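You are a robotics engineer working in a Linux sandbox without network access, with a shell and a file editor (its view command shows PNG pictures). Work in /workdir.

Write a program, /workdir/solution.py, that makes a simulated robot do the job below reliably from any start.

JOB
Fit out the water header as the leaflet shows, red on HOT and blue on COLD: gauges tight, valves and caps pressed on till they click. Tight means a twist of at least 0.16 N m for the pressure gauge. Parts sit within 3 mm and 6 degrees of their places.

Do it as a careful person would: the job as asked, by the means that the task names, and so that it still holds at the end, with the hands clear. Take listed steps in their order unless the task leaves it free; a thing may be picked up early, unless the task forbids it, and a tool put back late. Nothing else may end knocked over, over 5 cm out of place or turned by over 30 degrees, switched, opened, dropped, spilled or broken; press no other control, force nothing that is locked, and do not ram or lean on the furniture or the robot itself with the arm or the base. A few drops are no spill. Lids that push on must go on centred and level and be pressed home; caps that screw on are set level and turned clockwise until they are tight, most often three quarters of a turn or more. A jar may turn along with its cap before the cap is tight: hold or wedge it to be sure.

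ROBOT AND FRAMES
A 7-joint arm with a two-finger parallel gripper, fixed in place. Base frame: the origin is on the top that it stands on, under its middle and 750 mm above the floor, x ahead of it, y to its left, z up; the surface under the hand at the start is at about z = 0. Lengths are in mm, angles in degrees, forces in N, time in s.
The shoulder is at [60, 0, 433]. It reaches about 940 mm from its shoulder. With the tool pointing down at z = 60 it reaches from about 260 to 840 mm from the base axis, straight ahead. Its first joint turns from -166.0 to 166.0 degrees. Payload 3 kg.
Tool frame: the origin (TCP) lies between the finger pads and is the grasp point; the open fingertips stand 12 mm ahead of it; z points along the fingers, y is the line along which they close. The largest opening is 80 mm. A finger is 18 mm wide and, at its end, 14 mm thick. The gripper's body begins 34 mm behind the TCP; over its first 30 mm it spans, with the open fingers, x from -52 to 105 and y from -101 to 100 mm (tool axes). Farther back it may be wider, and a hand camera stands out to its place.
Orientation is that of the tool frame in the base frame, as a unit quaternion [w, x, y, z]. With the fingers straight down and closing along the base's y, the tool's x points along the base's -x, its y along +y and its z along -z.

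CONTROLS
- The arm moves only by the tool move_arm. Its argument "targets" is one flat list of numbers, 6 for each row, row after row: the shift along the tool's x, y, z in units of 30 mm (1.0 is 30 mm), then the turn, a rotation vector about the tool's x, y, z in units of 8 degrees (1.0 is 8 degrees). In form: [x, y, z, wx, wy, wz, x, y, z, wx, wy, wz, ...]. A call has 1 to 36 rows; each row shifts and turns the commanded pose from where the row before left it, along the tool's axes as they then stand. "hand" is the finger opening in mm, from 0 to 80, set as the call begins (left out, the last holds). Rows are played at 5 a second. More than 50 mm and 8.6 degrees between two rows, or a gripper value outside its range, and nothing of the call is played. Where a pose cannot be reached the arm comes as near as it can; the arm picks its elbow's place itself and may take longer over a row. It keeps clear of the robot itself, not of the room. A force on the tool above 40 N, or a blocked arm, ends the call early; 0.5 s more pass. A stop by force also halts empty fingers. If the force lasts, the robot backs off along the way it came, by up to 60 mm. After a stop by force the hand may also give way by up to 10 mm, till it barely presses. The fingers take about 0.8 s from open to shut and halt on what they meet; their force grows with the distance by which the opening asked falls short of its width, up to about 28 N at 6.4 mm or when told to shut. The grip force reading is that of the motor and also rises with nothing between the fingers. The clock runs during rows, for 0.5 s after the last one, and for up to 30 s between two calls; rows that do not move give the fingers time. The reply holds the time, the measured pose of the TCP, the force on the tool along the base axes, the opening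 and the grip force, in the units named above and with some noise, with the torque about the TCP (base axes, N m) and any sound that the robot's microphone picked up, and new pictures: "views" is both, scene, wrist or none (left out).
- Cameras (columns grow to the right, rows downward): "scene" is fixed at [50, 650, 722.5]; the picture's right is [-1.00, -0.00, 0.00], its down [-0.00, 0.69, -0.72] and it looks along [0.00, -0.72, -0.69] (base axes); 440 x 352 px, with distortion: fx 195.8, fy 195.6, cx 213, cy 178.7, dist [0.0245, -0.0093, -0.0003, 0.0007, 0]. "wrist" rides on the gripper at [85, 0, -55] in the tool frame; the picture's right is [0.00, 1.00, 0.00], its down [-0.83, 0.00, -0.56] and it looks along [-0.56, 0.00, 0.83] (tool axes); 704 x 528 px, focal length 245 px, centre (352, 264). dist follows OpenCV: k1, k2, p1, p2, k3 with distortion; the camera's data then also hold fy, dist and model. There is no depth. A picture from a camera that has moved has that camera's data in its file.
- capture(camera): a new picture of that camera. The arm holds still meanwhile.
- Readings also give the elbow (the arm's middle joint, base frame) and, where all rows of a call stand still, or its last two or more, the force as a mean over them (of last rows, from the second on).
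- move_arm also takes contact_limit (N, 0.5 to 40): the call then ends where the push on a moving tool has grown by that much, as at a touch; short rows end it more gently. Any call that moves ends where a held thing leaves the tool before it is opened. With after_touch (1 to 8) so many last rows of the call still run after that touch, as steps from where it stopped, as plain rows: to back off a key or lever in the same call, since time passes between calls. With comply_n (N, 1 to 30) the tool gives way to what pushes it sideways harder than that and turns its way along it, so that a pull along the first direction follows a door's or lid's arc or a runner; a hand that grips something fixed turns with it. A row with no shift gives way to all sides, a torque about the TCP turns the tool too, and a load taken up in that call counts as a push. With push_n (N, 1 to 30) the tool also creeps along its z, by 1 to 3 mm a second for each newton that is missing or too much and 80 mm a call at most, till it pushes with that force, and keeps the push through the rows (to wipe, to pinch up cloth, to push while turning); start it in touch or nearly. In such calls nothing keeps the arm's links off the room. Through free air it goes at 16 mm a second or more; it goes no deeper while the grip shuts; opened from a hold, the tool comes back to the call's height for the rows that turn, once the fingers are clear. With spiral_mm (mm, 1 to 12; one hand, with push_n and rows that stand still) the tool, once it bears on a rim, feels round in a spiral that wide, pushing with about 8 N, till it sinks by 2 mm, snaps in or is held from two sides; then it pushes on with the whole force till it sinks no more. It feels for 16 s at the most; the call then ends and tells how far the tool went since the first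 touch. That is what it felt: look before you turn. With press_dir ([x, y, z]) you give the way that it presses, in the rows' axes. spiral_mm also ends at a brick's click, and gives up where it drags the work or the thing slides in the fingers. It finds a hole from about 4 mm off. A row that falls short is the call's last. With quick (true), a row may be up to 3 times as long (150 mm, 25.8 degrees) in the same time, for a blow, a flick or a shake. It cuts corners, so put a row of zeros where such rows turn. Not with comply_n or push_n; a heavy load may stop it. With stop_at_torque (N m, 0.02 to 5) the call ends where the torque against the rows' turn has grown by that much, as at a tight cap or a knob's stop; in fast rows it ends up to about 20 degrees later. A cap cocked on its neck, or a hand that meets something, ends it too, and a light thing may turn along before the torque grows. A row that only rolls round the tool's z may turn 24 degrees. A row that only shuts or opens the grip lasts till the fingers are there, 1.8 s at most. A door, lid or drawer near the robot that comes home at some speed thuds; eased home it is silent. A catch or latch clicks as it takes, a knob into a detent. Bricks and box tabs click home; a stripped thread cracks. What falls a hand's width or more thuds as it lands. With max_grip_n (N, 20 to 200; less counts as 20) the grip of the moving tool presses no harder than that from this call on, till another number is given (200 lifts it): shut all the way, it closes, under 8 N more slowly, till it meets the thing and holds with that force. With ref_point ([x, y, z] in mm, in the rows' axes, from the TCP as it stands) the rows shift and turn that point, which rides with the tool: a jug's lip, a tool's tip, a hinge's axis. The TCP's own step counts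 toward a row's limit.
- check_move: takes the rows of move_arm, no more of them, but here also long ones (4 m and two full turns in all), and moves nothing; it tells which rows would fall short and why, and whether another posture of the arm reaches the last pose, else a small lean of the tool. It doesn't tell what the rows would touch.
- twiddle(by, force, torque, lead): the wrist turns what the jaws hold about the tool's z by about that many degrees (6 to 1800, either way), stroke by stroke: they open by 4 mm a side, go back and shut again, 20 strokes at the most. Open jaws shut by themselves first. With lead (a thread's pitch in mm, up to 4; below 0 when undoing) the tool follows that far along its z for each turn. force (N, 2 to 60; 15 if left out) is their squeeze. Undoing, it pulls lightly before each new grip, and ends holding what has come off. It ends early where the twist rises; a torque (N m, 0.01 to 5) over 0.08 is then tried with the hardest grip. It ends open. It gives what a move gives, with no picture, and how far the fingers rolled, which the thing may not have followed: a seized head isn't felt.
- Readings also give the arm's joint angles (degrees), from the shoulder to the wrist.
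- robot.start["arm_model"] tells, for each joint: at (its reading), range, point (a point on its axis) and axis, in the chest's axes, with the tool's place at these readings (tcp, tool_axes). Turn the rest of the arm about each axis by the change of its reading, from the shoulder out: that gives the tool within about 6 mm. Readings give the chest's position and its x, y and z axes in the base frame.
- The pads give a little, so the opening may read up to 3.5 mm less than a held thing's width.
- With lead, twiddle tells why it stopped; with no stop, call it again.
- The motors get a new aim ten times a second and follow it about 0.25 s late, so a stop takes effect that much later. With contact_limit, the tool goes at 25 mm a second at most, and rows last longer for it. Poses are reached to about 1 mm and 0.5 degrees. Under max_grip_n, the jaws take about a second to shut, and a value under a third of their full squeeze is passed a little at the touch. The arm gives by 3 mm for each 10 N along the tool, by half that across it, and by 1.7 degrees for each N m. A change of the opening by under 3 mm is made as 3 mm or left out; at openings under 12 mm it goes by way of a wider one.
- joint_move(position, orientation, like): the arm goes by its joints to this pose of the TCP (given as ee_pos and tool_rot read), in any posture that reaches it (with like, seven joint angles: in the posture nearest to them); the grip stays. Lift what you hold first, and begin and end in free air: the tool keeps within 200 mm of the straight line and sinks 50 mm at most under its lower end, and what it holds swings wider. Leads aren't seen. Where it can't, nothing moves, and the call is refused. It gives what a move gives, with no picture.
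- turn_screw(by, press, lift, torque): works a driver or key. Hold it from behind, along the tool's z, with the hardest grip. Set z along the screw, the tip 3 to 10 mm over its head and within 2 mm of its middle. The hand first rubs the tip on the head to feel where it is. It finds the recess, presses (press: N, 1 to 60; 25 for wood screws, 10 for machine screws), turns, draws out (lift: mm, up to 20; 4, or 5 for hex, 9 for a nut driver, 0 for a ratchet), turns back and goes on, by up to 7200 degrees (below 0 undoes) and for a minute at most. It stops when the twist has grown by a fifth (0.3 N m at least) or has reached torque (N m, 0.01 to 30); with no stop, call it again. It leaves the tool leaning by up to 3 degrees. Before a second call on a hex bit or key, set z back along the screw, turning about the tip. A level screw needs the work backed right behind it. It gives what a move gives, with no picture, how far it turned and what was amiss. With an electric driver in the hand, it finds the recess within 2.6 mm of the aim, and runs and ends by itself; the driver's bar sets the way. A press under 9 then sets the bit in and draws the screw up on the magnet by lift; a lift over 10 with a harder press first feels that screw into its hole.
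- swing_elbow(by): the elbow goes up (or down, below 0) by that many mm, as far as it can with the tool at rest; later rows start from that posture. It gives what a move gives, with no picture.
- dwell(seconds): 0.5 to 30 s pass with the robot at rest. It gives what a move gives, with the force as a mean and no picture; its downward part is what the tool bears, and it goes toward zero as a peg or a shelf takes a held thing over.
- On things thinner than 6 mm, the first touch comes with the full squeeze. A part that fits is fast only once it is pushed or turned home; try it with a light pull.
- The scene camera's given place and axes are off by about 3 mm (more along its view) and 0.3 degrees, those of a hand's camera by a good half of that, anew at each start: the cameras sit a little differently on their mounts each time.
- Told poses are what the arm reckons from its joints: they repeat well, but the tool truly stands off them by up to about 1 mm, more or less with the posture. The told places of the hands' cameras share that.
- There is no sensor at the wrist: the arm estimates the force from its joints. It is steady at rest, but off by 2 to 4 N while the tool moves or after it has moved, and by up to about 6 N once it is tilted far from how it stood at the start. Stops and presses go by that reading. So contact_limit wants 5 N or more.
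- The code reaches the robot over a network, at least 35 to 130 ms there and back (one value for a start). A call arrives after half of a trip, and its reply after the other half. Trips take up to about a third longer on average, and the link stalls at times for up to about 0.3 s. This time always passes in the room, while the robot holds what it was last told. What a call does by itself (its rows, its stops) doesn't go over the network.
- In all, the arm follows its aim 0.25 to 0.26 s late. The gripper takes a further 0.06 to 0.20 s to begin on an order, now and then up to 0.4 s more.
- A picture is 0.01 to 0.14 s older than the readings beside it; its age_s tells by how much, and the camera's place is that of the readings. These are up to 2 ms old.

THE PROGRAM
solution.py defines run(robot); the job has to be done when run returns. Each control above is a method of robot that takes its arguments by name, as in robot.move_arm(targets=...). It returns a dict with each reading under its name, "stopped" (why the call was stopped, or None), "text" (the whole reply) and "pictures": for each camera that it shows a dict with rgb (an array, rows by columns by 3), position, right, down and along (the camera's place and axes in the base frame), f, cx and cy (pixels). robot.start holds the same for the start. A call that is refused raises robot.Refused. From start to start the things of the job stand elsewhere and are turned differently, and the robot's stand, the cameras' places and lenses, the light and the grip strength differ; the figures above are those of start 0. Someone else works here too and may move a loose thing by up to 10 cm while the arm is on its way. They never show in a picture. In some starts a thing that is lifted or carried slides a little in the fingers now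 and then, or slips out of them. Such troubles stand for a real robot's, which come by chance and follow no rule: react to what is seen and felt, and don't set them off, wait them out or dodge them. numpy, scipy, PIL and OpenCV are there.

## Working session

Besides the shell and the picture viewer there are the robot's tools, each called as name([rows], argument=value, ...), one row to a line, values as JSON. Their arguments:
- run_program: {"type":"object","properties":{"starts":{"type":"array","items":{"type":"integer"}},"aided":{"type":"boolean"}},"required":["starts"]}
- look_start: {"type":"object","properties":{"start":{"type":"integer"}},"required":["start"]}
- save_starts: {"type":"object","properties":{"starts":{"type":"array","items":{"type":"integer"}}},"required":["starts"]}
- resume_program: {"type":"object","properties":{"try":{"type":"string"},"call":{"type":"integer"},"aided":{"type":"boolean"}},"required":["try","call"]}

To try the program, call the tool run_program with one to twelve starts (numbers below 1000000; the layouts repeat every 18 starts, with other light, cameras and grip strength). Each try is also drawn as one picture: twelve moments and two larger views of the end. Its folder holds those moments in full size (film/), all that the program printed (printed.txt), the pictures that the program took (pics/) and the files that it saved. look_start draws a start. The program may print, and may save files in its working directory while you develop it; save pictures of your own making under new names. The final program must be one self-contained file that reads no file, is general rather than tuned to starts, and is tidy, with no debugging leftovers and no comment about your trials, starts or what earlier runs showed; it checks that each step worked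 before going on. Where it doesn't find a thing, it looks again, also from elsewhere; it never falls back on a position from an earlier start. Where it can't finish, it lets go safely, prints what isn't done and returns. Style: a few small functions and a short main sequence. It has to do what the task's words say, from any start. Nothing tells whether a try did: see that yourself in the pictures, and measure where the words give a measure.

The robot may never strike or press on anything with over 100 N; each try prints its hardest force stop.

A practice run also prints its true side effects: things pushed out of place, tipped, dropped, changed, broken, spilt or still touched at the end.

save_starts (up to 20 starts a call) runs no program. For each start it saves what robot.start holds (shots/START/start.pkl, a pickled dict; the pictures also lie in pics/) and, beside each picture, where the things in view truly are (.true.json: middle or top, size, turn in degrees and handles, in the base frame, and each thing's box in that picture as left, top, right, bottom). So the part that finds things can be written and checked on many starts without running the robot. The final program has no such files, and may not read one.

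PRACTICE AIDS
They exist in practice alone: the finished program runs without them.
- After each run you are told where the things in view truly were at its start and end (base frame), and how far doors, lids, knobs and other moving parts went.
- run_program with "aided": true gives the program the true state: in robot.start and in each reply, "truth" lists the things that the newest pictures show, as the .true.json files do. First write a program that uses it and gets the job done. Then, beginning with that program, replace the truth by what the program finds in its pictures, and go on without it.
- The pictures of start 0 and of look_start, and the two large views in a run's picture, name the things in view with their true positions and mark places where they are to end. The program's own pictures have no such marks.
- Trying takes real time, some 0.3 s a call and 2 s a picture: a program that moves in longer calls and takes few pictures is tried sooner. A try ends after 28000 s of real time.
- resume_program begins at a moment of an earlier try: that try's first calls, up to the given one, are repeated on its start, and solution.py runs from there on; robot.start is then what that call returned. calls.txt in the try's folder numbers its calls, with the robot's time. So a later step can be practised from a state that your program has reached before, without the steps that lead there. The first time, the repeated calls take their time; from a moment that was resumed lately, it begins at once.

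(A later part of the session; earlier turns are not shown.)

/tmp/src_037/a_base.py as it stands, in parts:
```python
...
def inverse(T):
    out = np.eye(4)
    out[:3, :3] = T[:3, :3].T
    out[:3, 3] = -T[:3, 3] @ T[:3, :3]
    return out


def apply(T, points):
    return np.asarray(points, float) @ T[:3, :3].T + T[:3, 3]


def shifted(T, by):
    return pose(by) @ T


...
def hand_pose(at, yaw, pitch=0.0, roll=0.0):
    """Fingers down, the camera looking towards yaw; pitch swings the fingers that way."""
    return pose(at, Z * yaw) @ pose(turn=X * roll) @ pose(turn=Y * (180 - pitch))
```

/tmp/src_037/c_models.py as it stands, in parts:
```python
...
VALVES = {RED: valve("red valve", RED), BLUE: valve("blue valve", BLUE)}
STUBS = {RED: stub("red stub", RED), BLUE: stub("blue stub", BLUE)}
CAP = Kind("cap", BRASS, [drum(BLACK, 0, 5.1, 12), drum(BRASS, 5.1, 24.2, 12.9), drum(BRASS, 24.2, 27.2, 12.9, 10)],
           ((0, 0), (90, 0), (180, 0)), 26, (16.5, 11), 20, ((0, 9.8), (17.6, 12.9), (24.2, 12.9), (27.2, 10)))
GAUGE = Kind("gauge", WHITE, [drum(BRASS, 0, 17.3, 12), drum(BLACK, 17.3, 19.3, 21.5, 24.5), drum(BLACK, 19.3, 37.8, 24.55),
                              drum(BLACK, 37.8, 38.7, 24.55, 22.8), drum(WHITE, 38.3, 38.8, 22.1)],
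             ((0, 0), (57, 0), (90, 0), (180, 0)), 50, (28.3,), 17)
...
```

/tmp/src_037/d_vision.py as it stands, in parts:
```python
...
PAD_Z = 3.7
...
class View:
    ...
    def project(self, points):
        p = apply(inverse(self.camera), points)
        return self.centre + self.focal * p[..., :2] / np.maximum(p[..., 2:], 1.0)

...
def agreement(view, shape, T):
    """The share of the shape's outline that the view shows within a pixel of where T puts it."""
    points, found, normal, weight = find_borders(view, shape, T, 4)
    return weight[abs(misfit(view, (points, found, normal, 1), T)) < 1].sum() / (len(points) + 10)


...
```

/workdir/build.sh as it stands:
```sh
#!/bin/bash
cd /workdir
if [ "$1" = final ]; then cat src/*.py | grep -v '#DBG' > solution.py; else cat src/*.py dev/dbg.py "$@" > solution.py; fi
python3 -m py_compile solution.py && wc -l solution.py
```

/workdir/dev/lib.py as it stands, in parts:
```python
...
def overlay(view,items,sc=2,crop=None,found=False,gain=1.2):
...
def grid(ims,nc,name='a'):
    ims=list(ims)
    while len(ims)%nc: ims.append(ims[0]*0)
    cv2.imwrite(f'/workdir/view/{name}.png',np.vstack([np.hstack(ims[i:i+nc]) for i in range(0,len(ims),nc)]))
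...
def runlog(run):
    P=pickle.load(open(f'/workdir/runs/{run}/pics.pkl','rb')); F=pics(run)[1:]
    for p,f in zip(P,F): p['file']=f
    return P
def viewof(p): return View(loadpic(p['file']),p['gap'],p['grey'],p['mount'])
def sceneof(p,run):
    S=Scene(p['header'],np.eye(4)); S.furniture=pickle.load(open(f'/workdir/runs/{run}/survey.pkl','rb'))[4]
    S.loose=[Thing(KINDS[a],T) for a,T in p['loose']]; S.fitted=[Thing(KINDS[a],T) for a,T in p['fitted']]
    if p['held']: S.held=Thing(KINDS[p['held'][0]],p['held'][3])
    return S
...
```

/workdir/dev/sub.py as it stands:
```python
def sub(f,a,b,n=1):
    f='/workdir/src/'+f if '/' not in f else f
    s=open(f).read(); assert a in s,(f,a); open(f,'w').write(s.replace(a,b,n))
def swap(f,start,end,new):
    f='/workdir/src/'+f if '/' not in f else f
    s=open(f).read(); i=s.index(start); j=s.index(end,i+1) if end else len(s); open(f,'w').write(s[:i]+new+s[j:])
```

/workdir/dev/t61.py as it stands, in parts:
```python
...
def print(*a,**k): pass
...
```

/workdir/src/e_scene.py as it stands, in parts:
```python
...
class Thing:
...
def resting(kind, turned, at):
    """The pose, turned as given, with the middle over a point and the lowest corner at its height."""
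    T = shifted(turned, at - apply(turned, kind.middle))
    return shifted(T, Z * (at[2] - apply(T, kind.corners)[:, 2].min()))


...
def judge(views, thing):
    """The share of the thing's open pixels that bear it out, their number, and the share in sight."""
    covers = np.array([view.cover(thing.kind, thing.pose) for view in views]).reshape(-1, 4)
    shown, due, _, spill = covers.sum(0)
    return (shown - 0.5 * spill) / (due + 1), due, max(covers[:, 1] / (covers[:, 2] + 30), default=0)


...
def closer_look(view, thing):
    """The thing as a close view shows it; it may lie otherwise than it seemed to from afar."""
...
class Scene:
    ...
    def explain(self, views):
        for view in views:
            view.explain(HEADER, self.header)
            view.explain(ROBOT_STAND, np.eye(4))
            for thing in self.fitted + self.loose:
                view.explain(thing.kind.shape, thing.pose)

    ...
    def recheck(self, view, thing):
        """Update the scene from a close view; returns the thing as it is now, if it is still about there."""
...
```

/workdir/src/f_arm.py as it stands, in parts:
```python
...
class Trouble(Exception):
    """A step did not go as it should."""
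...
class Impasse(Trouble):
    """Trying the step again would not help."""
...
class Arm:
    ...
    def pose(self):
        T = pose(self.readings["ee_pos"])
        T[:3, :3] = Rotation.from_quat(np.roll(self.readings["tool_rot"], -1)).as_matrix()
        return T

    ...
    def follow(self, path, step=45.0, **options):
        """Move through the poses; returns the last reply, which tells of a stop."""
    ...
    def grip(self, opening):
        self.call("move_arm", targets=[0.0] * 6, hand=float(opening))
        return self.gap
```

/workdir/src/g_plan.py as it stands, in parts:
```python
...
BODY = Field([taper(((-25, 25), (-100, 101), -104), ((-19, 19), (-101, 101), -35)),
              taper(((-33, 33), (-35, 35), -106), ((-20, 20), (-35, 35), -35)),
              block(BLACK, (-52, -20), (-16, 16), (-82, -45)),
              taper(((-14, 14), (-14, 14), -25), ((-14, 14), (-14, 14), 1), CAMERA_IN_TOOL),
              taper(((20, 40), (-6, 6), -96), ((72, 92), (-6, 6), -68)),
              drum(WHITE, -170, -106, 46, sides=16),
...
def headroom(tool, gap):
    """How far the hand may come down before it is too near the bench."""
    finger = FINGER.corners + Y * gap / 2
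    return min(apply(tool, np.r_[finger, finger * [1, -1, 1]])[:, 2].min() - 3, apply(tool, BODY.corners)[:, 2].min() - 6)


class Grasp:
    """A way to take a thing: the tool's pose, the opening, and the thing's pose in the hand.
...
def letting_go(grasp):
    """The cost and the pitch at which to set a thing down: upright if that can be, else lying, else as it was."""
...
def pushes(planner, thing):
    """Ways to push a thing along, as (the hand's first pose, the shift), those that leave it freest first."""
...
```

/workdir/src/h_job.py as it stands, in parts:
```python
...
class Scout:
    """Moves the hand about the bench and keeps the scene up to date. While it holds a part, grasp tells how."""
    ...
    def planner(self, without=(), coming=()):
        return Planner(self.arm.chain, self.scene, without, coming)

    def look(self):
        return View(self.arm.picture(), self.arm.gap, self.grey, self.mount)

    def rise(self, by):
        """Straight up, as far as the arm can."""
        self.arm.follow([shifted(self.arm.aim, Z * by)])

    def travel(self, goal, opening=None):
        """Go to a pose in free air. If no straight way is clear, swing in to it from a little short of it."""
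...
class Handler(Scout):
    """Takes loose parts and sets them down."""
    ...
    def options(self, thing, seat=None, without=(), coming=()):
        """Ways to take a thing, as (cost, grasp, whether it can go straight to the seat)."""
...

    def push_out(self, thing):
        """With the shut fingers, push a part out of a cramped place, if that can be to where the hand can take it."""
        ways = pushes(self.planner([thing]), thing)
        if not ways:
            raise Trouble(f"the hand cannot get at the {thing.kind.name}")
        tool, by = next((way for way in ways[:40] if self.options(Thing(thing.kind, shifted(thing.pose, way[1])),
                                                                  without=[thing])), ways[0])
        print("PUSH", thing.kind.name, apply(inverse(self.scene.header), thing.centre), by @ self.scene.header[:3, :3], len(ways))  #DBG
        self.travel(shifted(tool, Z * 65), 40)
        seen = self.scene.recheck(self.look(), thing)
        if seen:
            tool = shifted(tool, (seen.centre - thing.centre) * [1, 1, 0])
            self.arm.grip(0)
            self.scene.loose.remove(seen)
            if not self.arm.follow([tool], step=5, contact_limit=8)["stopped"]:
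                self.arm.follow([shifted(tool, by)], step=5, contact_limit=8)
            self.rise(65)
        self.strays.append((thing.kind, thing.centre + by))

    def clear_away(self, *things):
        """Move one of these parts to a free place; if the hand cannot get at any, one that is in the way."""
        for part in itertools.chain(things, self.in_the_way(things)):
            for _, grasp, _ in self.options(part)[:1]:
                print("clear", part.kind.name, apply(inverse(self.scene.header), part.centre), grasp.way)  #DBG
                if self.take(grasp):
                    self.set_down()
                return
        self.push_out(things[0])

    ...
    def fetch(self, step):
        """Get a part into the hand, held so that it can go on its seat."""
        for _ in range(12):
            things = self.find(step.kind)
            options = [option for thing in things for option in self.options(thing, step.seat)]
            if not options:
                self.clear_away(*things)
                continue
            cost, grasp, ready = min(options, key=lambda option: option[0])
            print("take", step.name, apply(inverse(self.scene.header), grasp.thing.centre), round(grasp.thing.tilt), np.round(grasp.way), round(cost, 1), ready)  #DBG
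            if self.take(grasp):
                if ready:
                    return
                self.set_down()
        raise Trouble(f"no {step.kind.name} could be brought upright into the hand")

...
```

```bash
cd /workdir && cat > /tmp/e5.py <<'E'
exec(open('/workdir/dev/sub.py').read())
swap('h_job.py','    def push_out(self, thing):','    def clear_away(','''    def push_out(self, thing):
        """With the shut fingers, push a part out of a cramped place, if that can be to where the hand can take it."""
        arm, ways = self.arm, pushes(self.planner([thing]), thing)
        if not ways:
            self.scene.loose.remove(thing)
            self.strays.append((thing.kind, thing.centre))
            raise Trouble(f"the hand cannot get at the {thing.kind.name}")
        freeing = (way for way in ways[:40] if self.options(Thing(thing.kind, shifted(thing.pose, way[1])), None, [thing]))
        tool, by = next(freeing, ways[0])
        print("PUSH", thing.kind.name, apply(inverse(self.scene.header), thing.centre), by @ self.scene.header[:3, :3], len(ways))  #DBG
        self.travel(shifted(tool, Z * 65), 40)
        self.strays.append((thing.kind, thing.centre + by))
        if seen := self.scene.recheck(self.look(), thing):
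            self.scene.loose.remove(seen)
            tool = shifted(tool, (seen.centre - thing.centre) * [1, 1, 0])
            arm.grip(0)
            arm.follow([tool, tool, shifted(tool, by)], step=5, contact_limit=8)
            self.rise(65)

''')
sub('h_job.py','''        for _ in range(12):
            things = self.find''','''        for _ in range(16):
            things = self.find''')
sub('h_job.py','raise Trouble(f"no {step.kind.name} could be brought','raise Impasse(f"no {step.kind.name} could be brought')
E
python3 /tmp/e5.py; export OMP_NUM_THREADS=1; (python3 dev/t19.py 'range(9)' > /tmp/a1.txt 2>&1 &  python3 dev/t19.py 'range(9,18)' > /tmp/a2.txt 2>&1; wait); cat /tmp/a1.txt /tmp/a2.txt | cut -c1-420
cat > dev/chaos2.py <<'E'

_take=Handler.take; _rng=np.random.default_rng(); _dropped=[]; _force=[]
def _chaos_take(s,grasp):
    ok=_take(s,grasp); k=grasp.thing.kind
    if ok and _dropped.count(k)<(2 if k is CAP else 1) and _rng.random()<0.5:
        _dropped.append(k); h=_rng.uniform(0,50)
        s.arm.follow([shifted(s.arm.aim,Z*h),shifted(s.arm.aim,Z*h)@pose(turn=Y*_rng.uniform(-15,15))]); s.arm.grip(s.arm.gap+12); s.arm.grip(0)
        print('CHAOS drop',k.name,apply(HINV[0],s.arm.aim[:3,3]))
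        _force.append(k)
        raise Trouble('the part slipped out of the fingers')
    return ok
Handler.take=_chaos_take
_find=Scout.find
def _chaos_find(s,kind):
    r=_find(s,kind)
    odd=[t for t in r if t.tilt>20 and t.kind not in VALVES.values()]
    if kind in _force and odd:
        _force.remove(kind); s.push_out(odd[0]); r=_find(s,kind)
    return r
Scout.find=_chaos_find
E
./build.sh dev/chaos2.py
```

```text
0 22 [] 20.2 red stub h[-276. -118.] r259 c9 p-30 w16  L9 | red stub h[-227. -126.] r233 c11 p-45 w16  L11
1 22 [np.float64(40.0), np.float64(40.0), np.float64(40.0)] 18.3 cap h[ -68. -148.] r265 c10 p-15 w26 D L16
2 22 [] 26.0 red valve h[ -13. -155.] r249 c28 p-15.0 w25  L28 | red valve h[-228.   80.] r548 c17 p15 w25  L17 | blue valve h[280.  66.] r521 c18 p0 w25  L22 | cap h[ 125. -188.] r225 c7 p-30 w26 D L8 | cap h[-153.   58.] r495 c13 p0 w26 D L99
3 22 [] 12.1 gauge h[-461. -156.] r429 c7 p-30 w50  L7 | red stub h[ -92. -164.] r281 c6 p-15 w16 D L7
4 22 [np.float64(40.0), np.float64(40.0), np.float64(40.0)] 16.4 red valve h[-271.   72.] r471 c19 p-15 w25  L19 | cap h[-152. -210.] r216 c8 p-45 w26  L10 | gauge h[-312. -165.] r240 c8 p-45 w50  L8 | gauge h[470. -37.] r813 c7 p-30 w50  L7
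5 22 [] 20.4 red valve h[-296. -101.] r283 c17 p-45 w25  L17 | cap h[162. -99.] r405 c8 p15 w26 D L14 | cap h[ 46. -98.] r323 c12 p0 w26 D L99 | cap h[-186. -104.] r245 c12 p-30 w26 D L16 | cap h[-212.   74.] r425 c7 p-15 w26 D L10 | cap h[361.  63.] r662 c7 p15 w26 D L10 | cap h[-424. -243.] r286 c8 p-45 w26  L8 | gauge h[ -98. -113.] r242 c14 p30 w50  L14
6 22 [] 19.0 red valve h[  30. -146.] r287 c15 p-30 w25  L15 | red valve h[-244.   76.] r492 c15 p-15 w25  L15 | red valve h[-242. -114.] r313 c14 p-15 w25  L14 | cap h[ -62. -120.] r281 c9 p0 w26 D L16 | cap h[ -32. -242.] r173 c10 p-45 w26  L13 | cap h[193. -98.] r425 c7 p0 w26 D L18
7 22 [np.float64(40.0), np.float64(40.0)] 15.5 red valve h[-267.   63.] r443 c21 p-15 w57  L21 | blue valve h[ -14. -152.] r327 c14 p0 w25  L14 | gauge h[-309. -156.] r231 c8 p-45 w50  L8
8 22 [] 28.9 blue valve h[ 288. -313.] r201 c16 p-45 w57  L16 | cap h[ -52. -106.] r312 c32 p0 w26  L99 | cap h[  15. -105.] r287 c9 p15 w26 D L27 | cap h[ 170. -184.] r208 c8 p-45 w26  L11 | cap h[ -42. -186.] r239 c11 p-15 w26 D L14 | cap h[  49. -239.] r149 c11 p-45 w26  L20 | cap h[ 174. -234.] r164 c18 p-45 w26  L18
9 21 [np.float64(40.0), np.float64(40.0)] 15.5 red valve h[-115. -142.] r253 c16 p-30 w25  L16 | red valve h[-183.   80.] r461 c19 p0 w25  L19 | blue valve h[  80. -113.] r387 c16 p0 w57  L17 | cap h[-372. -227.] r231 c8 p-45 w26  L8 | red valve h[-285.   82.] r470 c15 p0 w57  L15
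10 22 [] 29.8 red valve h[-183.   69.] r531 c16 p-15 w25  L17 | cap h[ 103. -152.] r228 c8 p-30 w26 D L18 | cap h[  17. -156.] r240 c7 p-30 w26 D L15 | gauge h[ 211. -142.] r264 c8 p-30 w50  L8
11 22 [np.float64(40.0), np.float64(40.0), np.float64(40.0)] 17.4 red valve h[ -24. -133.] r297 c19 p-15 w57  L19 | cap h[ 179. -100.] r451 c9 p0 w26 D L18 | cap h[ -76. -214.] r201 c11 p-45 w26  L17 | cap h[ -91. -155.] r252 c7 p-30 w26 D L13 | gauge h[-302. -167.] r272 c11 p-30 w50  L11
12 22 [np.float64(40.0), np.float64(40.0), np.float64(40.0)] 17.0 red valve h[ -40. -169.] r220 c15 p-30 w25  L15 | red valve h[-276.   87.] r500 c16 p-15 w57  L16 | blue valve h[554.  69.] r793 c17 p15 w25  L17 | cap h[ -33. -251.] r145 c18 p-45 w26  L19 | cap h[-212. -235.] r184 c11 p-45 w26  L11 | gauge h[-264. -136.] r295 c7 p-15 w50  L7
13 20 [np.float64(40.0), np.float64(40.0)] 11.1 red valve h[-201.   82.] r483 c14 p-15 w25  L14 | gauge h[409.  74.] r816 c8 p-30 w50  L10
14 22 [np.float64(40.0), np.float64(40.0), np.float64(40.0)] 12.0 red valve h[ -94. -119.] r301 c14 p-15 w25  L14 | red valve h[-206.   89.] r486 c18 p0 w57  L18 | red valve h[-318.  102.] r511 c17 p-15 w57  L17 | cap h[-316. -174.] r248 c14 p-30 w26 D L14 | gauge h[-142. -203.] r205 c9 p-45 w50  L9
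15 22 [np.float64(40.0), np.float64(40.0), np.float64(40.0)] 19.4 red valve h[ -82. -113.] r275 c27 p-37.5 w25  L27 | red valve h[ -41. -216.] r197 c14 p-45 w25  L14 | red valve h[-182.   68.] r449 c15 p0 w25  L15 | blue valve h[ 151. -134.] r389 c13 p0 w57  L14 | cap h[-202. -153.] r233 c6 p-30 w26 D L8
16 22 [] 25.2 red valve h[-104. -171.] r176 c25 p-45 w25  L25 | blue valve h[281.  80.] r578 c23 p0.0 w25  L23 | cap h[  77. -129.] r286 c6 p-15 w26 D L9 | cap h[  66. -252.] r198 c8 p-45 w26  L8
17 21 [np.float64(40.0), np.float64(40.0)] 13.6 red valve h[ -41. -114.] r337 c15 p-45 w25  L15 | red valve h[-114. -207.] r220 c16 p-30 w25  L16 | gauge h[ 551. -116.] r842 c9 p-30 w50  L9
1868 solution.py
```

run_program(starts=[2001,2004,2006,2010])

```text
start 2001: the program ran to its end; ended at 335 s after 129 calls; force stops 0; side effects: none; picture: runs/038_start2001/film.png
truly, at the start (base frame, mm): red pipe stub middle [108.0, 277.0, 45.0], turned -22.0 degrees; red pipe stub middle [62.0, 295.0, 45.0], turned -22.0 degrees; red pipe stub middle [16.0, 314.0, 45.0], turned -22.0 degrees; blue pipe stub middle [470.0, 448.0, 45.0], turned -11.0 degrees; blue pipe stub middle [519.0, 438.0, 45.0], turned -11.0 degrees; blue pipe stub middle [568.0, 429.0, 45.0], turned -11.0 degrees; red valve middle [258.0, 265.0, 11.0], turned -129.0 degrees; test cap middle [-128.0, 371.0, 14.0], turned 98.0 degrees; red valve middle [15.0, 415.0, 11.0], turned 151.0 degrees; test cap middle [333.0, 310.0, 14.0], turned 100.0 degrees; red valve middle [-218.0, 403.0, 11.0], turned 97.0 degrees; test cap middle [-76.0, 395.0, 14.0], turned -128.0 degrees; blue valve middle [672.0, 327.0, 11.0], turned 156.0 degrees; test cap middle [496.0, 316.0, 14.0],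 turned 55.0 degrees; blue valve middle [521.0, 175.0, 11.0], turned -172.0 degrees; test cap middle [526.0, 249.0, 14.0], turned 29.0 degrees
truly, at the end (base frame, mm): red pipe stub middle [108.0, 277.0, 45.0], turned -22.0 degrees; red pipe stub middle [62.0, 295.0, 45.0], turned -22.0 degrees; red pipe stub middle [16.0, 314.0, 45.0], turned -22.0 degrees; blue pipe stub middle [470.0, 448.0, 45.0], turned -11.0 degrees; blue pipe stub middle [519.0, 438.0, 45.0], turned -11.0 degrees; blue pipe stub middle [568.0, 429.0, 45.0], turned -11.0 degrees; red valve middle [258.0, 265.0, 11.0], turned -129.0 degrees; test cap middle [-128.0, 371.0, 14.0], turned 98.0 degrees; red valve middle [15.0, 415.0, 11.0], turned 151.0 degrees; test cap middle [333.0, 310.0, 14.0], turned 100.0 degrees; red valve middle [-218.0, 403.0, 11.0], turned 97.0 degrees; test cap middle [-76.0, 395.0, 14.0], turned -128.0 degrees; blue valve middle [672.0, 327.0, 11.0], turned 156.0 degrees; test cap middle [496.0, 316.0, 14.0], turned 55.0 degrees; blue valve middle [521.0, 175.0, 11.0], turned -172.0 degrees; test cap middle [526.0, 249.0, 14.0], turned 29.0 degrees
CHAOS drop gauge [360.95  84.26  88.61]
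The gauge on HOT: the part slipped out of the fingers.
The gauge on HOT: the hand cannot get at the gauge.
VIA -85.71104173992032
The gauge on COLD: the hand cannot get at the gauge.
The gauge on COLD: the hand cannot get at the gauge.
The gauge on COLD: the hand cannot get at the gauge.
The gauge on COLD: the hand cannot get at the gauge.
The gauge on COLD: the hand cannot get at the gauge.
The gauge on COLD: the hand cannot get at the gauge.
The gauge on COLD: the hand cannot get at the gauge.
The gauge on COLD: the hand cannot get at the gauge.
The gauge on COLD: the hand cannot get at the gauge.
Stopped: gauge on COLD could not be fitted.
Not done: gauge on COLD, red valve on HOT outlet 1, red valve on HOT outlet 2, red valve on HOT outlet 3, blue valve on COLD outlet 1, blue valve on COLD outlet 2, blue valve on COLD outlet 3, red stub on HOT outlet 1, red stub on HOT outlet 2, red stub on HOT outlet 3, blue stub on COLD outlet 1, blue stub on COLD outlet 2, blue stub on COLD outlet 3, cap on HOT outlet 1, cap on HOT outlet 2, cap on HOT outlet 3, cap on COLD outlet 1, cap on COLD outlet 2, cap on COLD outlet 3
calls 129 t 335.1 cpu 92

start 2004: the program ran to its end; ended at 1507 s after 899 calls; force stops 1, the hardest at 40 N; side effects: none; picture: runs/038_start2004/film.png
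truly, at the start (base frame, mm): red pipe stub middle [272.0, 343.0, 45.0], turned -45.0 degrees; red pipe stub middle [237.0, 378.0, 45.0], turned -45.0 degrees; red pipe stub middle [201.0, 414.0, 45.0], turned -45.0 degrees; blue pipe stub middle [653.0, -15.0, 45.0], turned -54.0 degrees; blue pipe stub middle [682.0, -55.0, 45.0], turned -54.0 degrees; blue pipe stub middle [711.0, -96.0, 45.0], turned -54.0 degrees; red valve middle [297.0, 436.0, 11.0], turned 105.0 degrees; test cap middle [288.0, 164.0, 14.0], turned 165.0 degrees; red valve middle [334.0, 86.0, 11.0], turned 110.0 degrees; test cap middle [223.0, 57.0, 14.0], turned -43.0 degrees; red valve middle [170.0, 293.0, 11.0], turned -24.0 degrees; test cap middle [42.0, 334.0, 14.0], turned -28.0 degrees; blue valve middle [362.0, -24.0, 11.0], turned -86.0 degrees; test cap middle [484.0, -1.0, 14.0], turned 152.0 degrees; blue valve middle [521.0, -80.0, 11.0], turned -71.0 degrees; test cap middle [489.0, -167.0, 14.0], turned 168.0 degrees
truly, at the end (base frame, mm): red pipe stub middle [447.0, 236.0, 134.0], turned -87.0 degrees; red pipe stub middle [394.0, 288.0, 134.0], turned -85.0 degrees; red pipe stub middle [437.0, -304.0, 8.0], turned -180.0 degrees; blue pipe stub middle [653.0, -15.0, 45.0], turned -54.0 degrees; blue pipe stub middle [682.0, -55.0, 45.0], turned -54.0 degrees; blue pipe stub middle [711.0, -96.0, 45.0], turned -54.0 degrees; red valve middle [496.0, 178.0, 85.0], turned -45.0 degrees; test cap middle [288.0, 164.0, 14.0], turned 165.0 degrees; red valve middle [443.0, 231.0, 85.0], turned -45.0 degrees; test cap middle [223.0, 57.0, 14.0], turned -43.0 degrees; red valve middle [390.0, 284.0, 85.0], turned -45.0 degrees; test cap middle [42.0, 334.0, 14.0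], turned -28.0 degrees; blue valve middle [437.0, 119.0, 85.0], turned -44.0 degrees; test cap middle [408.0, -60.0, 12.0], turned 128.0 degrees; blue valve middle [384.0, 172.0, 85.0], turned -46.0 degrees; test cap middle [489.0, -167.0, 14.0], turned 168.0 degrees
CHAOS drop cap [192.91 -99.18  90.59]
Making room: the part slipped out of the fingers.
CHAOS drop cap [ 192.53 -100.28   86.7 ]
Making room: the part slipped out of the fingers.
CHAOS drop red valve [-251.29  -90.82   85.08]
The red valve on HOT outlet 1: the part slipped out of the fingers.
MOVED blue valve [ 438.83 -304.58   13.71]
CHAOS drop blue valve [ 374.47 -345.06   88.7 ]
The blue valve on COLD outlet 1: the part slipped out of the fingers.
NOT HOME blue valve on COLD outlet 1 True
CHAOS drop red stub [-299.87   -4.74  137.1 ]
The red stub on HOT outlet 2: the part slipped out of the fingers.
PUSH red stub [-150.58 -171.98    7.85] [29.11 -7.23  0.  ] 11
MOVED red stub [189.51 188.41   7.83]
Stopped: no red stub could be brought upright into the hand.
Not done: red stub on HOT outlet 3, blue stub on COLD outlet 1, blue stub on COLD outlet 2, blue stub on COLD outlet 3, cap on HOT outlet 1, cap on HOT outlet 2, cap on HOT outlet 3, cap on COLD outlet 1, cap on COLD outlet 2, cap on COLD outlet 3
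calls 899 t 1506.5 cpu 116

start 2006: the program ran to its end; ended at 1461 s after 829 calls; force stops 0; side effects: none; picture: runs/038_start2006/film.png
truly, at the start (base frame, mm): red pipe stub middle [315.0, 212.0, 45.0], turned -96.0 degrees; red pipe stub middle [320.0, 262.0, 45.0], turned -96.0 degrees; red pipe stub middle [326.0, 311.0, 45.0], turned -96.0 degrees; blue pipe stub middle [468.0, -200.0, 45.0], turned -105.0 degrees; blue pipe stub middle [456.0, -248.0, 45.0], turned -105.0 degrees; blue pipe stub middle [443.0, -297.0, 45.0], turned -105.0 degrees; red valve middle [413.0, 383.0, 11.0], turned -19.0 degrees; test cap middle [254.0, 142.0, 14.0], turned -136.0 degrees; red valve middle [425.0, 526.0, 11.0], turned -24.0 degrees; test cap middle [335.0, 85.0, 14.0], turned 178.0 degrees; red valve middle [504.0, 276.0, 11.0], turned -92.0 degrees; test cap middle [334.0, 152.0, 14.0], turned 152.0 degrees; blue valve middle [208.0, -444.0, 11.0], turned -148.0 degrees; test cap middle [256.0, -70.0, 14.0], turned -176.0 degrees; blue valve middle [129.0, -193.0, 11.0], turned -70.0 degrees; test cap middle [201.0, 51.0, 14.0], turned -108.0 degrees
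truly, at the end (base frame, mm): red pipe stub middle [315.0, 212.0, 45.0], turned -96.0 degrees; red pipe stub middle [327.0, 307.0, 32.0], turned -5.0 degrees; red pipe stub middle [483.0, 174.0, 134.0], turned 133.0 degrees; blue pipe stub middle [468.0, -200.0, 45.0], turned -105.0 degrees; blue pipe stub middle [456.0, -248.0, 45.0], turned -105.0 degrees; blue pipe stub middle [443.0, -297.0, 45.0], turned -105.0 degrees; red valve middle [477.0, 100.0, 85.0], turned -89.0 degrees; test cap middle [254.0, 142.0, 14.0], turned -136.0 degrees; red valve middle [477.0, 175.0, 85.0], turned -89.0 degrees; test cap middle [284.0, 87.0, 14.0], turned -3.0 degrees; red valve middle [477.0, 25.0, 85.0], turned -89.0 degrees; test cap middle [328.0, 168.0, 13.0], turned 163.0 degrees; blue valve middle [393.0, 174.0, 85.0], turned -90.0 degrees; test cap middle [256.0, -70.0, 14.0], turned -176.0 degrees; blue valve middle [393.0, 25.0, 85.0], turned -89.0 degrees; test cap middle [201.0, 51.0, 14.0], turned -108.0 degrees
 fingers.
Making room: the fingers did not get hold of the cap.
The gauge on HOT: the fingers did not get hold of the gauge.
CHAOS drop cap [ -53.98 -108.6    74.66]
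Making room: the part slipped out of the fingers.
MOVED cap [284.45  86.03  13.61]
MOVED gauge [ 433.69 -402.54   19.71]
Making room: the hand cannot get at the cap.
Making room: the hand cannot get at the cap.
CHAOS drop red valve [-355.    -29.42   83.89]
The red valve on HOT outlet 1: the part slipped out of the fingers.
Making room: the hand cannot get at the cap.
Making room: the hand cannot get at the cap.
Making room: the hand cannot get at the cap.
CHAOS drop blue valve [ 455.55 -124.41  119.43]
The blue valve on COLD outlet 1: the part slipped out of the fingers.
Making room: the hand cannot get at the cap.
NOT HOME blue valve on COLD outlet 2 True
Making room: the hand cannot get at the cap.
Making room: the hand cannot get at the cap.
Making room: the hand cannot get at the cap.
CHAOS drop red stub [-161.58 -119.47  130.86]
The red stub on HOT outlet 2: the part slipped out of the fingers.
MOVED red stub [326.22 310.68  45.09]
The red stub on HOT outlet 2: the fingers did not get hold of the red stub.
MOVED red stub [345.96 301.87  44.99]
The red stub on HOT outlet 2: the fingers did not get hold of the red stub.
MOVED red stub [341.1  284.05  45.03]
The red stub on HOT outlet 2: the fingers did not get hold of the red stub.
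MOVED red stub [342.84 290.5   45.02]
The red stub on HOT outlet 2: the fingers did not get hold of the red stub.
MOVED red stub [323.82 278.88  45.11]
The red stub on HOT outlet 2: the fingers did not get hold of the red stub.
MOVED red stub [341.25 266.91  45.03]
MOVED red stub [325.12 278.7   45.04]
The red stub on HOT outlet 2: the fingers did not get hold of the red stub.
MOVED red stub [345.86 286.64  44.97]
MOVED red stub [325.78 281.71  44.98]
MOVED red stub [342.35 283.32  44.97]
The red stub on HOT outlet 2: the fingers did not get hold of the red stub.
MOVED red stub [324.45 278.7   44.95]
MOVED red stub [344.33 305.3   44.95]
The red stub on HOT outlet 2: the fingers did not get hold of the red stub.
Stopped: red stub on HOT outlet 2 could not be fitted.
Not done: red stub on HOT outlet 2, red stub on HOT outlet 3, blue stub on COLD outlet 1, blue stub on COLD outlet 2, blue stub on COLD outlet 3, cap on HOT outlet 1, cap on HOT outlet 2, cap on HOT outlet 3, cap on COLD outlet 1, cap on COLD outlet 2, cap on COLD outlet 3
calls 829 t 1461.4 cpu 229

start 2010: the program ran to its end; ended at 584 s after 306 calls; force stops 0; side effects: none; picture: runs/038_start2010/film.png
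truly, at the start (base frame, mm): red pipe stub middle [435.0, 100.0, 45.0], turned -90.0 degrees; red pipe stub middle [435.0, 150.0, 45.0], turned -90.0 degrees; red pipe stub middle [435.0, 200.0, 45.0], turned -90.0 degrees; blue pipe stub middle [421.0, -411.0, 45.0], turned -92.0 degrees; blue pipe stub middle [420.0, -461.0, 45.0], turned -92.0 degrees; blue pipe stub middle [419.0, -511.0, 45.0], turned -92.0 degrees; red valve middle [285.0, -162.0, 11.0], turned -121.0 degrees; test cap middle [204.0, 113.0, 14.0], turned 132.0 degrees; red valve middle [272.0, -65.0, 11.0], turned -70.0 degrees; test cap middle [402.0, 330.0, 14.0], turned -29.0 degrees; red valve middle [522.0, 178.0, 11.0], turned -178.0 degrees; test cap middle [434.0, 409.0, 14.0], turned 125.0 degrees; blue valve middle [90.0, -385.0, 11.0], turned 86.0 degrees; test cap middle [189.0, -67.0, 14.0], turned 89.0 degrees; blue valve middle [496.0, -408.0, 11.0], turned 150.0 degrees; test cap middle [319.0, -316.0, 14.0], turned 109.0 degrees
truly, at the end (base frame, mm): red pipe stub middle [435.0, 100.0, 45.0], turned -90.0 degrees; red pipe stub middle [435.0, 150.0, 45.0], turned -90.0 degrees; red pipe stub middle [435.0, 200.0, 45.0], turned -90.0 degrees; blue pipe stub middle [421.0, -411.0, 45.0], turned -92.0 degrees; blue pipe stub middle [420.0, -461.0, 45.0], turned -92.0 degrees; blue pipe stub middle [419.0, -511.0, 45.0], turned -92.0 degrees; red valve middle [285.0, -162.0, 11.0], turned -121.0 degrees; test cap middle [204.0, 113.0, 14.0], turned 132.0 degrees; red valve middle [272.0, -65.0, 11.0], turned -70.0 degrees; test cap middle [402.0, 330.0, 14.0], turned -29.0 degrees; red valve middle [522.0, 178.0, 11.0], turned -178.0 degrees; test cap middle [434.0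, 409.0, 14.0], turned 125.0 degrees; blue valve middle [90.0, -385.0, 11.0], turned 86.0 degrees; test cap middle [189.0, -67.0, 14.0], turned 89.0 degrees; blue valve middle [496.0, -408.0, 11.0], turned 150.0 degrees; test cap middle [319.0, -316.0, 14.0], turned 109.0 degrees
CHAOS drop gauge [-264.22 -135.24  107.78]
The gauge on COLD: the part slipped out of the fingers.
PUSH gauge [-241.35 -101.45   20.67] [ 21.78 -20.63   0.  ] 167
MOVED gauge [325.66 118.4   20.59]
MOVED gauge [325.35 118.47  20.6 ]
MOVED gauge [325.47 118.31  20.6 ]
MOVED gauge [325.55 118.39  20.59]
MOVED gauge [325.59 118.1   20.62]
MOVED gauge [325.39 118.13  20.59]
MOVED gauge [325.54 118.44  20.63]
MOVED gauge [325.24 118.28  20.62]
MOVED gauge [325.52 118.19  20.59]
MOVED gauge [325.67 118.35  20.62]
MOVED gauge [325.4  118.33  20.61]
MOVED gauge [325.56 118.56  20.63]
MOVED gauge [325.51 118.09  20.62]
MOVED gauge [325.58 118.11  20.58]
MOVED gauge [325.62 118.08  20.61]
MOVED gauge [325.51 118.33  20.61]
Stopped: no gauge could be brought upright into the hand.
Not done: gauge on COLD, red valve on HOT outlet 1, red valve on HOT outlet 2, red valve on HOT outlet 3, blue valve on COLD outlet 1, blue valve on COLD outlet 2, blue valve on COLD outlet 3, red stub on HOT outlet 1, red stub on HOT outlet 2, red stub on HOT outlet 3, blue stub on COLD outlet 1, blue stub on COLD outlet 2, blue stub on COLD outlet 3, cap on HOT outlet 1, cap on HOT outlet 2, cap on HOT outlet 3, cap on COLD outlet 1, cap on COLD outlet 2, cap on COLD outlet 3
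calls 306 t 583.4 cpu 55
```

```bash
cd /workdir && grep -A28 PUSH runs/038_start2010/log.txt | cut -c1-170 | grep -v '^ #.*joint_move'; echo; grep -v '^ ' runs/038_start2004/log.txt | tail -24 | cut -c1-150; echo;  grep -v '^ ' runs/038_start2006/log.txt | head -16 | cut -c1-150
```

```text
PUSH gauge [-241.35 -101.45   20.67] [ 21.78 -20.63   0.  ] 167
 #81 move_arm {'hand': 40.0} t 235.1 p [-266.9 -130.8  269.7] F [-0.7, -1.0, 0.6] gap 40.5 j [ 32 -22   0 167   8  43  26]  
 #84 move_arm {} t 240.0 p [-282.8  -73.7   82.4] F [-1.2, -1.5, -1.1] gap 40.5 j [ 47  29  -2 147 -88  44  -5]  
 #85 picture 19
   closer 1.63 1.63
 #86 move_arm {'hand': 0.0} t 241.6 p [-282.6  -73.7   82.5] F [-1.3, -1.5, -0.9] gap 0.0 j [ 47  29  -2 147 -88  44  -5]  
 #87 move_arm {'contact_limit': 8} t 246.8 p [-260.7  -94.5   16.9] F [-1.0, -0.6, -1.3] gap 0.0 j [ 47  42  -2 143 -96  44   7]  
 #88 move_arm {} t 248.1 p [-260.3  -94.6   82.3] F [0.4, -1.2, -0.8] gap 0.0 j [ 47  28  -2 151 -91  44  -1]  
 #90 move_arm {'hand': 80.0} t 250.8 p [-260.6  -94.4  104.7] F [1.2, -2.0, -0.1] gap 79.6 j [ 46  23  -2 153 -89  44  -5]  
 #93 move_arm {} t 255.7 p [-226.  -107.7  270.5] F [-0.5, -0.7, -0.5] gap 79.6 j [ 24 -22   0 167   5  44  19]  
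 #94 picture 20
take gauge on COLD [-217.8  -114.36   20.59] 58 [ 28. 152.  15.   0.   0.  18.   0.] 7.5 False
 #95 move_arm {'hand': 68.0} t 257.5 p [-226.  -107.7  270.5] F [-0.6, -0.7, -0.4] gap 67.6 j [ 24 -22   0 167   5  44  19]  
 #99 move_arm {} t 265.7 p [-213.5 -106.9   96.1] F [0.5, -0.8, 1.4] gap 67.6 j [  17   20    8  160   44   13 -171]  
 #100 picture 21
   closer 1.11 1.11
MOVED gauge [325.66 118.4   20.59]
 #101 move_arm {} t 267.4 p [-214.1 -107.2  105.1] F [-1.1, -2.8, 0.1] gap 67.6 j [  18   18    7  161   42   14 -169]  
 #102 move_arm {'hand': 80.0} t 268.4 p [-214.1 -107.2  105. ] F [-1.2, -2.7, 0.0] gap 79.6 j [  18   18    7  161   42   14 -169]  

CHAOS drop red stub [-299.87   -4.74  137.1 ]
The red stub on HOT outlet 2: the part slipped out of the fingers.
PUSH red stub [-150.58 -171.98    7.85] [29.11 -7.23  0.  ] 11
take red stub on HOT outlet 2 [-200.13   -4.74   45.  ] 0 [ 69. 450.   0.   0.   0.  18.   0.] 0.0 True
take red stub on HOT outlet 3 [-149.24 -172.37    7.83] 90 [ 69. 181.  15.   0.   0.  18.   0.] 22.3 False
MOVED red stub [189.51 188.41   7.83]
take red stub on HOT outlet 3 [-149.31 -173.13    7.81] 90 [  11. -179.   15.    0.    0.   18.    0.] 23.0 False
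take red stub on HOT outlet 3 [ 374.93 -344.46    7.87] 90 [ 69. -90.   0.   0.   0.  18.   0.] 30.0 False
take red stub on HOT outlet 3 [ 376.35 -345.53    7.86] 90 [ 69. -90.   0.   0.   0.  18.   0.] 30.0 False
take red stub on HOT outlet 3 [ 375.32 -344.87    7.86] 90 [ 69. -90.   0.   0.   0.  18.   0.] 30.0 False
take red stub on HOT outlet 3 [ 375.24 -345.17    7.87] 90 [ 69. -90.   0.   0.   0.  18.   0.] 30.0 False
take red stub on HOT outlet 3 [ 375.3  -345.66    7.86] 90 [ 69. -90.   0.   0.   0.  18.   0.] 30.0 False
take red stub on HOT outlet 3 [ 375.94 -345.06    7.84] 90 [ 69. -90.   0.   0.   0.  18.   0.] 30.0 False
take red stub on HOT outlet 3 [ 375.58 -344.57    7.85] 90 [ 69. -90.   0.   0.   0.  18.   0.] 30.0 False
take red stub on HOT outlet 3 [ 375.24 -344.87    7.85] 90 [ 69. -90.   0.   0.   0.  18.   0.] 30.0 False
take red stub on HOT outlet 3 [ 375.25 -344.88    7.87] 90 [ 69. -90.   0.   0.   0.  18.   0.] 30.0 False
take red stub on HOT outlet 3 [ 375.93 -345.51    7.86] 90 [ 69. -90.   0.   0.   0.  18.   0.] 30.0 False
take red stub on HOT outlet 3 [ 375.84 -345.55    7.86] 90 [ 69. -90.   0.   0.   0.  18.   0.] 30.0 False
take red stub on HOT outlet 3 [ 375.23 -345.51    7.86] 90 [ 69. -90.   0.   0.   0.  18.   0.] 30.0 False
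take red stub on HOT outlet 3 [ 375.7  -344.28    7.86] 90 [ 69. -90.   0.   0.   0.  18.   0.] 30.0 False
take red stub on HOT outlet 3 [ 375.92 -344.96    7.86] 90 [ 69. -90.   0.   0.   0.  18.   0.] 30.0 False
Stopped: no red stub could be brought upright into the hand.
Not done: red stub on HOT outlet 3, blue stub on COLD outlet 1, blue stub on COLD outlet 2, blue stub on COLD outlet 3, cap on HOT outlet 1, cap on HO
calls 899 t 1506.5 cpu 116

header [440.28  99.29] -90.01689567458477 missing {}
clear cap [ -51.97 -106.24   13.62] (16.5, 54.591205994290846, 0, 0, 0, 20, 20)
clear cap [  15.35 -105.19   13.6 ] (16.5, 176.566028858128, 15, 0, 0, 18, 0)
CHAOS drop cap [  15.33 -104.61   57.65]
Making room: the part slipped out of the fingers.
clear cap [  48.97 -238.93   13.75] (16.5, 11.811912448551608, -45, 0, 0, 18, 0)
Making room: the fingers did not get hold of the cap.
take gauge on HOT [501.66  -6.52  19.52] 0 [28. 92.  0.  0.  0. 18.  0.] 0.0 True
The gauge on HOT: the fingers did not get hold of the gauge.
take gauge on HOT [-335.05   81.33   19.3 ] 0 [ 28. 341.   0.   0.   0.  18.   0.] 0.0 True
clear cap [ -52.34 -106.15   13.94] (16.5, 235.12804326007844, 0, 0, 0, 20, -20)
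CHAOS drop cap [ -53.98 -108.6    74.66]
Making room: the part slipped out of the fingers.
clear cap [  13.31 -155.82   13.61] (16.5, 5.865553520282589, -30, 0, 0, 18, 0)
MOVED cap [284.45  86.03  13.61]
take gauge on COLD [501.84  -6.44  19.71] 0 [ 28. 288.   0.   0.   0.  18.   0.] 2.0 True
```

```bash
cd /workdir && grep -B8 'did not get hold' runs/038_start2006/log.txt | head -20 | cut -c1-230; cat dev/t31.py; cat > dev/t85.py <<'E'
exec(open('/workdir/dev/lib.py').read())
t=Thing(STUBS[RED],resting(STUBS[RED],pose(turn=Y*90),X*400))
for hold in (69,40):
  for yaw in (0,180):
    for p in (-45,45):
        tool=hand_pose(apply(t.pose,Z*hold),yaw,p)@pose(-Z*PAD_Z); g=Grasp(t,hold,yaw,p)
        print(hold,yaw,p,headroom(tool,34),apply(tool,BODY.corners)[:,2].min(),g.cost,letting_go(g),g.upright)
run='038_start2010'; P=runlog(run); ims=[]
for i in (18,19,20):
    v=viewof(P[i]); S=sceneof(P[i+1] if i==19 else P[i],run); t=[t for t in S.loose if t.kind is GAUGE][0]; S.loose.remove(t); S.explain([v])
    t2=closer_look(v,t) if i!=19 else t
    print(i,judge([v],t2),agreement(v,GAUGE.shape,t2.pose),t2.tilt,t2.centre)
    c=v.project(t.centre).astype(int); x0,y0=np.clip(c-80,0,[704-160,528-160]); ims.append(overlay(v,[(GAUGE.shape,t2.pose)],3,(x0,y0,x0+160,y0+160),gain=1.6))
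grid(ims,3)
E
OMP_NUM_THREADS=1 python3 dev/t85.py
```

```text
 #61 joint_move {} t 109.9 p [  34.5 -193.9  124.9] F [2.2, -0.5, -0.9] gap 44.1 j [ 16  13   0 164   8  40 -58]  
 #62 joint_move {} t 112.0 p [  48.3 -237.3  130.4] F [1.8, -0.1, -0.5] gap 44.1 j [ 18  13  -1 167   6  45   0]  
 #63 move_arm {} t 113.2 p [  48.8 -237.4   83.7] F [0.1, 0.3, 1.2] gap 44.1 j [ 18  25   0 163   7  37  -2]  
 #64 picture 15
   closer 1.77 1.77
 #65 move_arm {} t 114.3 p [  48.5 -236.5   69.5] F [0.6, 0.2, 1.4] gap 44.1 j [ 17  29   0 162   7  35  -2]  
 #66 move_arm {'contact_limit': 8} t 117.2 p [  48.3 -235.8   26.2] F [0.2, 0.5, 3.2] gap 44.1 j [ 16  39   1 157   8  29  -2] stopped in row 11: the force on the tool changed by as much as was asked; the commanded po 
 #67 move_arm {'hand': 44.0} t 118.0 p [  48.4 -236.    26.3] F [0.5, 0.4, 2.6] gap 44.1 j [ 16  39   1 157   8  29  -2]  
Making room: the fingers did not get hold of the cap.
--
 #90 joint_move {} t 148.7 p [502.   -6.9 304.7] F [1.4, 0.5, 0.3] gap 67.9 j [ -42   10   -5  126    2   44 -140]  
 #91 move_arm {} t 150.5 p [501.2  -6.8  97.3] F [-0.3, -0.2, 1.5] gap 67.9 j [ -47   36    0  124    1   20 -140]  
 #92 picture 21
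   closer 1.6 1.6
 #93 move_arm {} t 151.7 p [501.5  -6.7  82. ] F [0.7, -0.9, 0.6] gap 67.9 j [ -47   39    0  123    0   18 -139]  
 #94 move_arm {'contact_limit': 8} t 154.4 p [501.8  -6.5  32.5] F [1.1, -0.5, 0.9] gap 67.9 j [ -48   46    0  119    0   14 -139]  
 #95 move_arm {'hand': 0.0} t 155.8 p [501.9  -6.5  32.5] F [1.1, -0.5, 0.9] gap 0.0 j [ -48   46    0  119    0   14 -139]  
 #96 move_arm {'hand': 68.0} t 157.2 p [501.9  -6.5  32.5] F [1.0, -0.4, 0.9] gap 67.6 j [ -48   46    0  119    0   14 -139]  
The gauge on HOT: the fingers did not get hold of the gauge.
--
exec(open('/workdir/dev/lib.py').read())
run=sys.argv[1]; P=runlog(run); ims=[]
for i in eval(sys.argv[2]):
    p=P[i-1]; v=viewof(p); items=[]
    if p['held']:
        kind=KINDS[p['held'][0]]; items=[(kind.shape,v.tool@p['held'][1])]
        t=truth_near(p,kind,v.tool[:3,3]); print(i,p['n'],np.round(p['held'][2]),'tcp',v.tool[:3,3],'believed',Thing(kind,items[0][1]).centre,t and (t['centre'],t['tilt']))
    else:
        S=sceneof(p,run); items=[(t.kind.shape,t.pose) for t in S.loose+S.fitted if apply(inverse(v.camera),t.centre)[2]>20]
    im=overlay(v,items,sc=float(sys.argv[4]) if len(sys.argv)>4 else 1.5,crop=eval(sys.argv[3])); cv2.putText(im,str(i),(3,16),0,.55,(0,255,255),2); ims.append(im)
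grid(ims,int(sys.argv[5]) if len(sys.argv)>5 else 4)
69 0 -45 -7.360529376289842 5.538965560321835 inf (np.float64(0.0), 45) 45.000000000000014
69 0 45 -30.664465217423967 -24.664465217423967 inf (np.float64(5.0), 45) 135.0
69 180 -45 -7.360529376289842 5.538965560321835 inf (np.float64(5.0), -45) -135.0
69 180 45 -30.664465217423967 -24.664465217423967 inf (np.float64(0.0), np.float64(-45.0)) -45.0
40 0 -45 -7.360529376289843 5.5389655603218335 inf (np.float64(0.0), 45) 45.000000000000014
40 0 45 -30.664465217423967 -24.664465217423967 inf (np.float64(5.0), 45) 135.0
40 180 -45 -7.360529376289843 5.5389655603218335 inf (np.float64(5.0), -45) -135.0
40 180 45 -30.664465217423967 -24.664465217423967 inf (np.float64(0.0), np.float64(-45.0)) -45.0
   closer 1.63 1.63
18 (np.float64(0.9114456406140533), np.float64(3839.0), np.float64(0.6655551326730045)) 0.7166219997990401 56.550134506541816 [338.54 141.91  20.87]
19 (np.float64(0.6837493515127833), np.float64(1170.0), np.float64(0.9726443768996961)) 0.8179098484870823 57.86615534632571 [325.66 118.4   20.59]
   closer 1.11 1.11
20 (np.float64(0.4387252162828707), np.float64(6707.0), np.float64(1.0174465941749875)) 0.6725765933079642 58.78136858544873 [324.95 117.51  21.24]
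```

View /workdir/view/a.png

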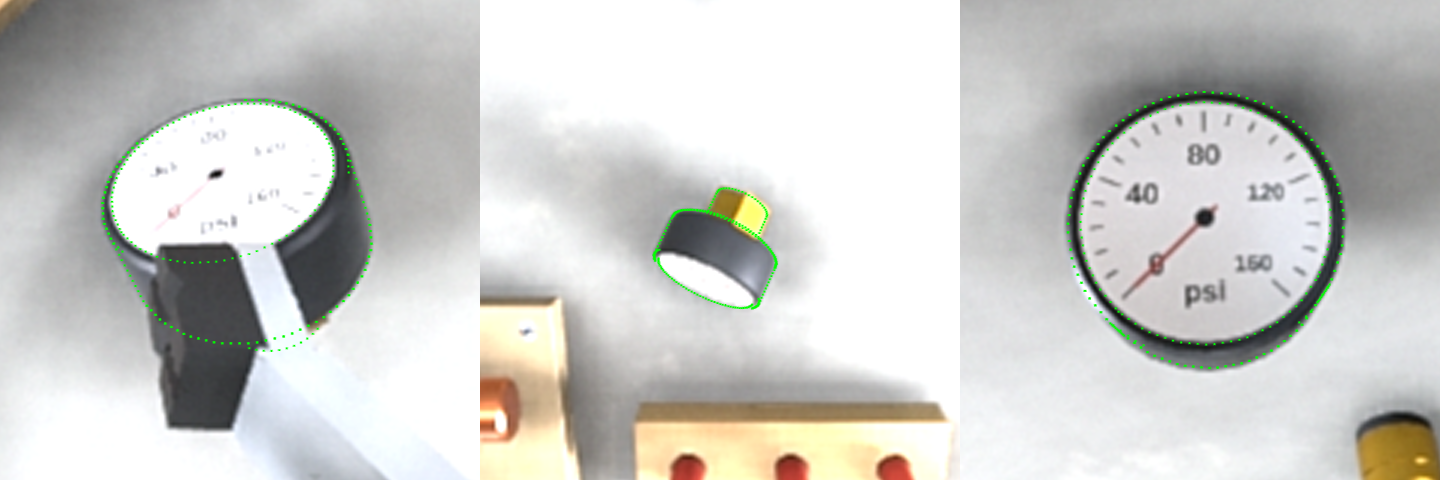

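```bash
cd /workdir && grep -B3 'did not get hold' runs/03[1-7]*/log.txt | grep -v 'picture\|closer' | cut -c6-215 | grep -v "'hand': [1-9]" | head -30; grep -n 'cap \[ *4[89]\.[0-9]* -23[89]' runs/03*/log.txt | cut -c1-150; grep -A12 -n 'cap \[ *4[89]\.[0-9]* -23[89]' runs/038_start2006/log.txt | grep contact | cut -c1-170
```

```text
033_start10/log.txt- #697 move_arm {} t 1197.7 p [  17.1 -155.    70.1] F [1.8, 0.5, -0.2] gap 43.5 j [ 10  27  17 161  72   5 -19]  
033_start10/log.txt- #698 move_arm {'contact_limit': 8} t 1201.1 p [  17.7 -154.8   39.8] F [0.9, 1.0, -0.7] gap 43.5 j [  2  37  23 154  92  -2 -41] stopped in row 11: the arm was blocked (forearm on something
033_start10/log.txt:The cap on COLD outlet 3: the fingers did not get hold of the cap.

033_start11/log.txt- #679 move_arm {'contact_limit': 8} t 1161.6 p [ 436.5 -135.2   21.5] F [0.2, 0.6, -1.5] gap 44.2 j [-21  58   0  94   0  28   1]  
033_start11/log.txt- #680 move_arm {'hand': 0.0} t 1162.8 p [ 436.5 -135.2   21.4] F [0.3, 0.6, -1.3] gap 0.0 j [-21  58   0  94   0  28   1]  
033_start11/log.txt:The cap on COLD outlet 1: the fingers did not get hold of the cap.

033_start9/log.txt- #171 move_arm {} t 437.4 p [-160.    81.9   70.5] F [-0.6, -1.1, -1.7] gap 35.1 j [  -8   35    2  142   -1   -6 -100]  {'stops so far': '1, the hardest at 40 N'}
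033_start9/log.txt- #172 move_arm {'contact_limit': 8} t 440.4 p [-160.2   82.5   24.8] F [-2.2, -1.5, -0.2] gap 35.1 j [ -8  44   2 138  -1 -10 -99] stopped in row 12: the force on the tool changed by as much 
033_start9/log.txt:The red valve on HOT outlet 2: the fingers did not get hold of the red valve.

036_start1015/log.txt- #671 move_arm {'contact_limit': 8} t 1145.9 p [441.2 -15.5  19.8] F [-0.1, -0.2, 1.1] gap 44.0 j [ -62   77    0   60  -10   29 -151]  {'stops so far': '1, the hardest at 40 N'}
036_start1015/log.txt- #672 move_arm {'hand': 0.0} t 1147.1 p [441.3 -15.5  19.8] F [-0.2, -0.3, 1.1] gap 0.0 j [ -62   77    0   60  -10   29 -151]  {'stops so far': '1, the hardest at 40 N'}
036_start1015/log.txt:The cap on COLD outlet 1: the fingers did not get hold of the cap.
runs/030_start8/log.txt:103:clear cap [  48.88 -239.06   13.65] (16.5, 24.78118919053433, -45, 0, 0, 18, 0)
runs/038_start2006/log.txt:67:clear cap [  48.97 -238.93   13.75] (16.5, 11.811912448551608, -45, 0, 0, 18, 0)
77- #66 move_arm {'contact_limit': 8} t 117.2 p [  48.3 -235.8   26.2] F [0.2, 0.5, 3.2] gap 44.1 j [ 16  39   1 157   8  29  -2] stopped in row 11: the force on the tool
```

```bash
cd /workdir && python3 dev/t31.py 038_start2006 '(15,)' '(0,0,704,528)' 1.3 1; python3 dev/t70.py 2>&1 | head -3; cat dev/t70.py
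```

```text
Traceback (most recent call last):
  File "/workdir/dev/t70.py", line 3, in <module>
    for run,i,c in eval(sys.argv[1]):
exec(open('/workdir/dev/lib.py').read())
ims=[]
for run,i,c in eval(sys.argv[1]):
    P=runlog(run); p=P[i-1]; v=viewof(p); S=sceneof(P[min(i,len(P)-1)],run)
    items=[(t.kind.shape,t.pose) for t in S.loose+S.fitted if apply(inverse(v.camera),t.centre)[2]>20]
    u=v.project(apply(S.header,c)); u=np.clip(u,(110,80),(594,448)).round()
    im=overlay(v,items,sc=2,crop=(u[0]-110,u[1]-80,u[0]+110,u[1]+80)); cv2.putText(im,f'{run[4:]} {i}',(3,16),0,.55,(0,255,255),2); ims.append(im)
    for t in p['truth'] or []:
        h=apply(inverse(S.header),t['centre'])
        if np.linalg.norm(h-c)<45: print(run,i,t['name'],h.round(),'tilt',t.get('tilt'),'yaw',t.get('yaw'))
grid(ims,4)
```

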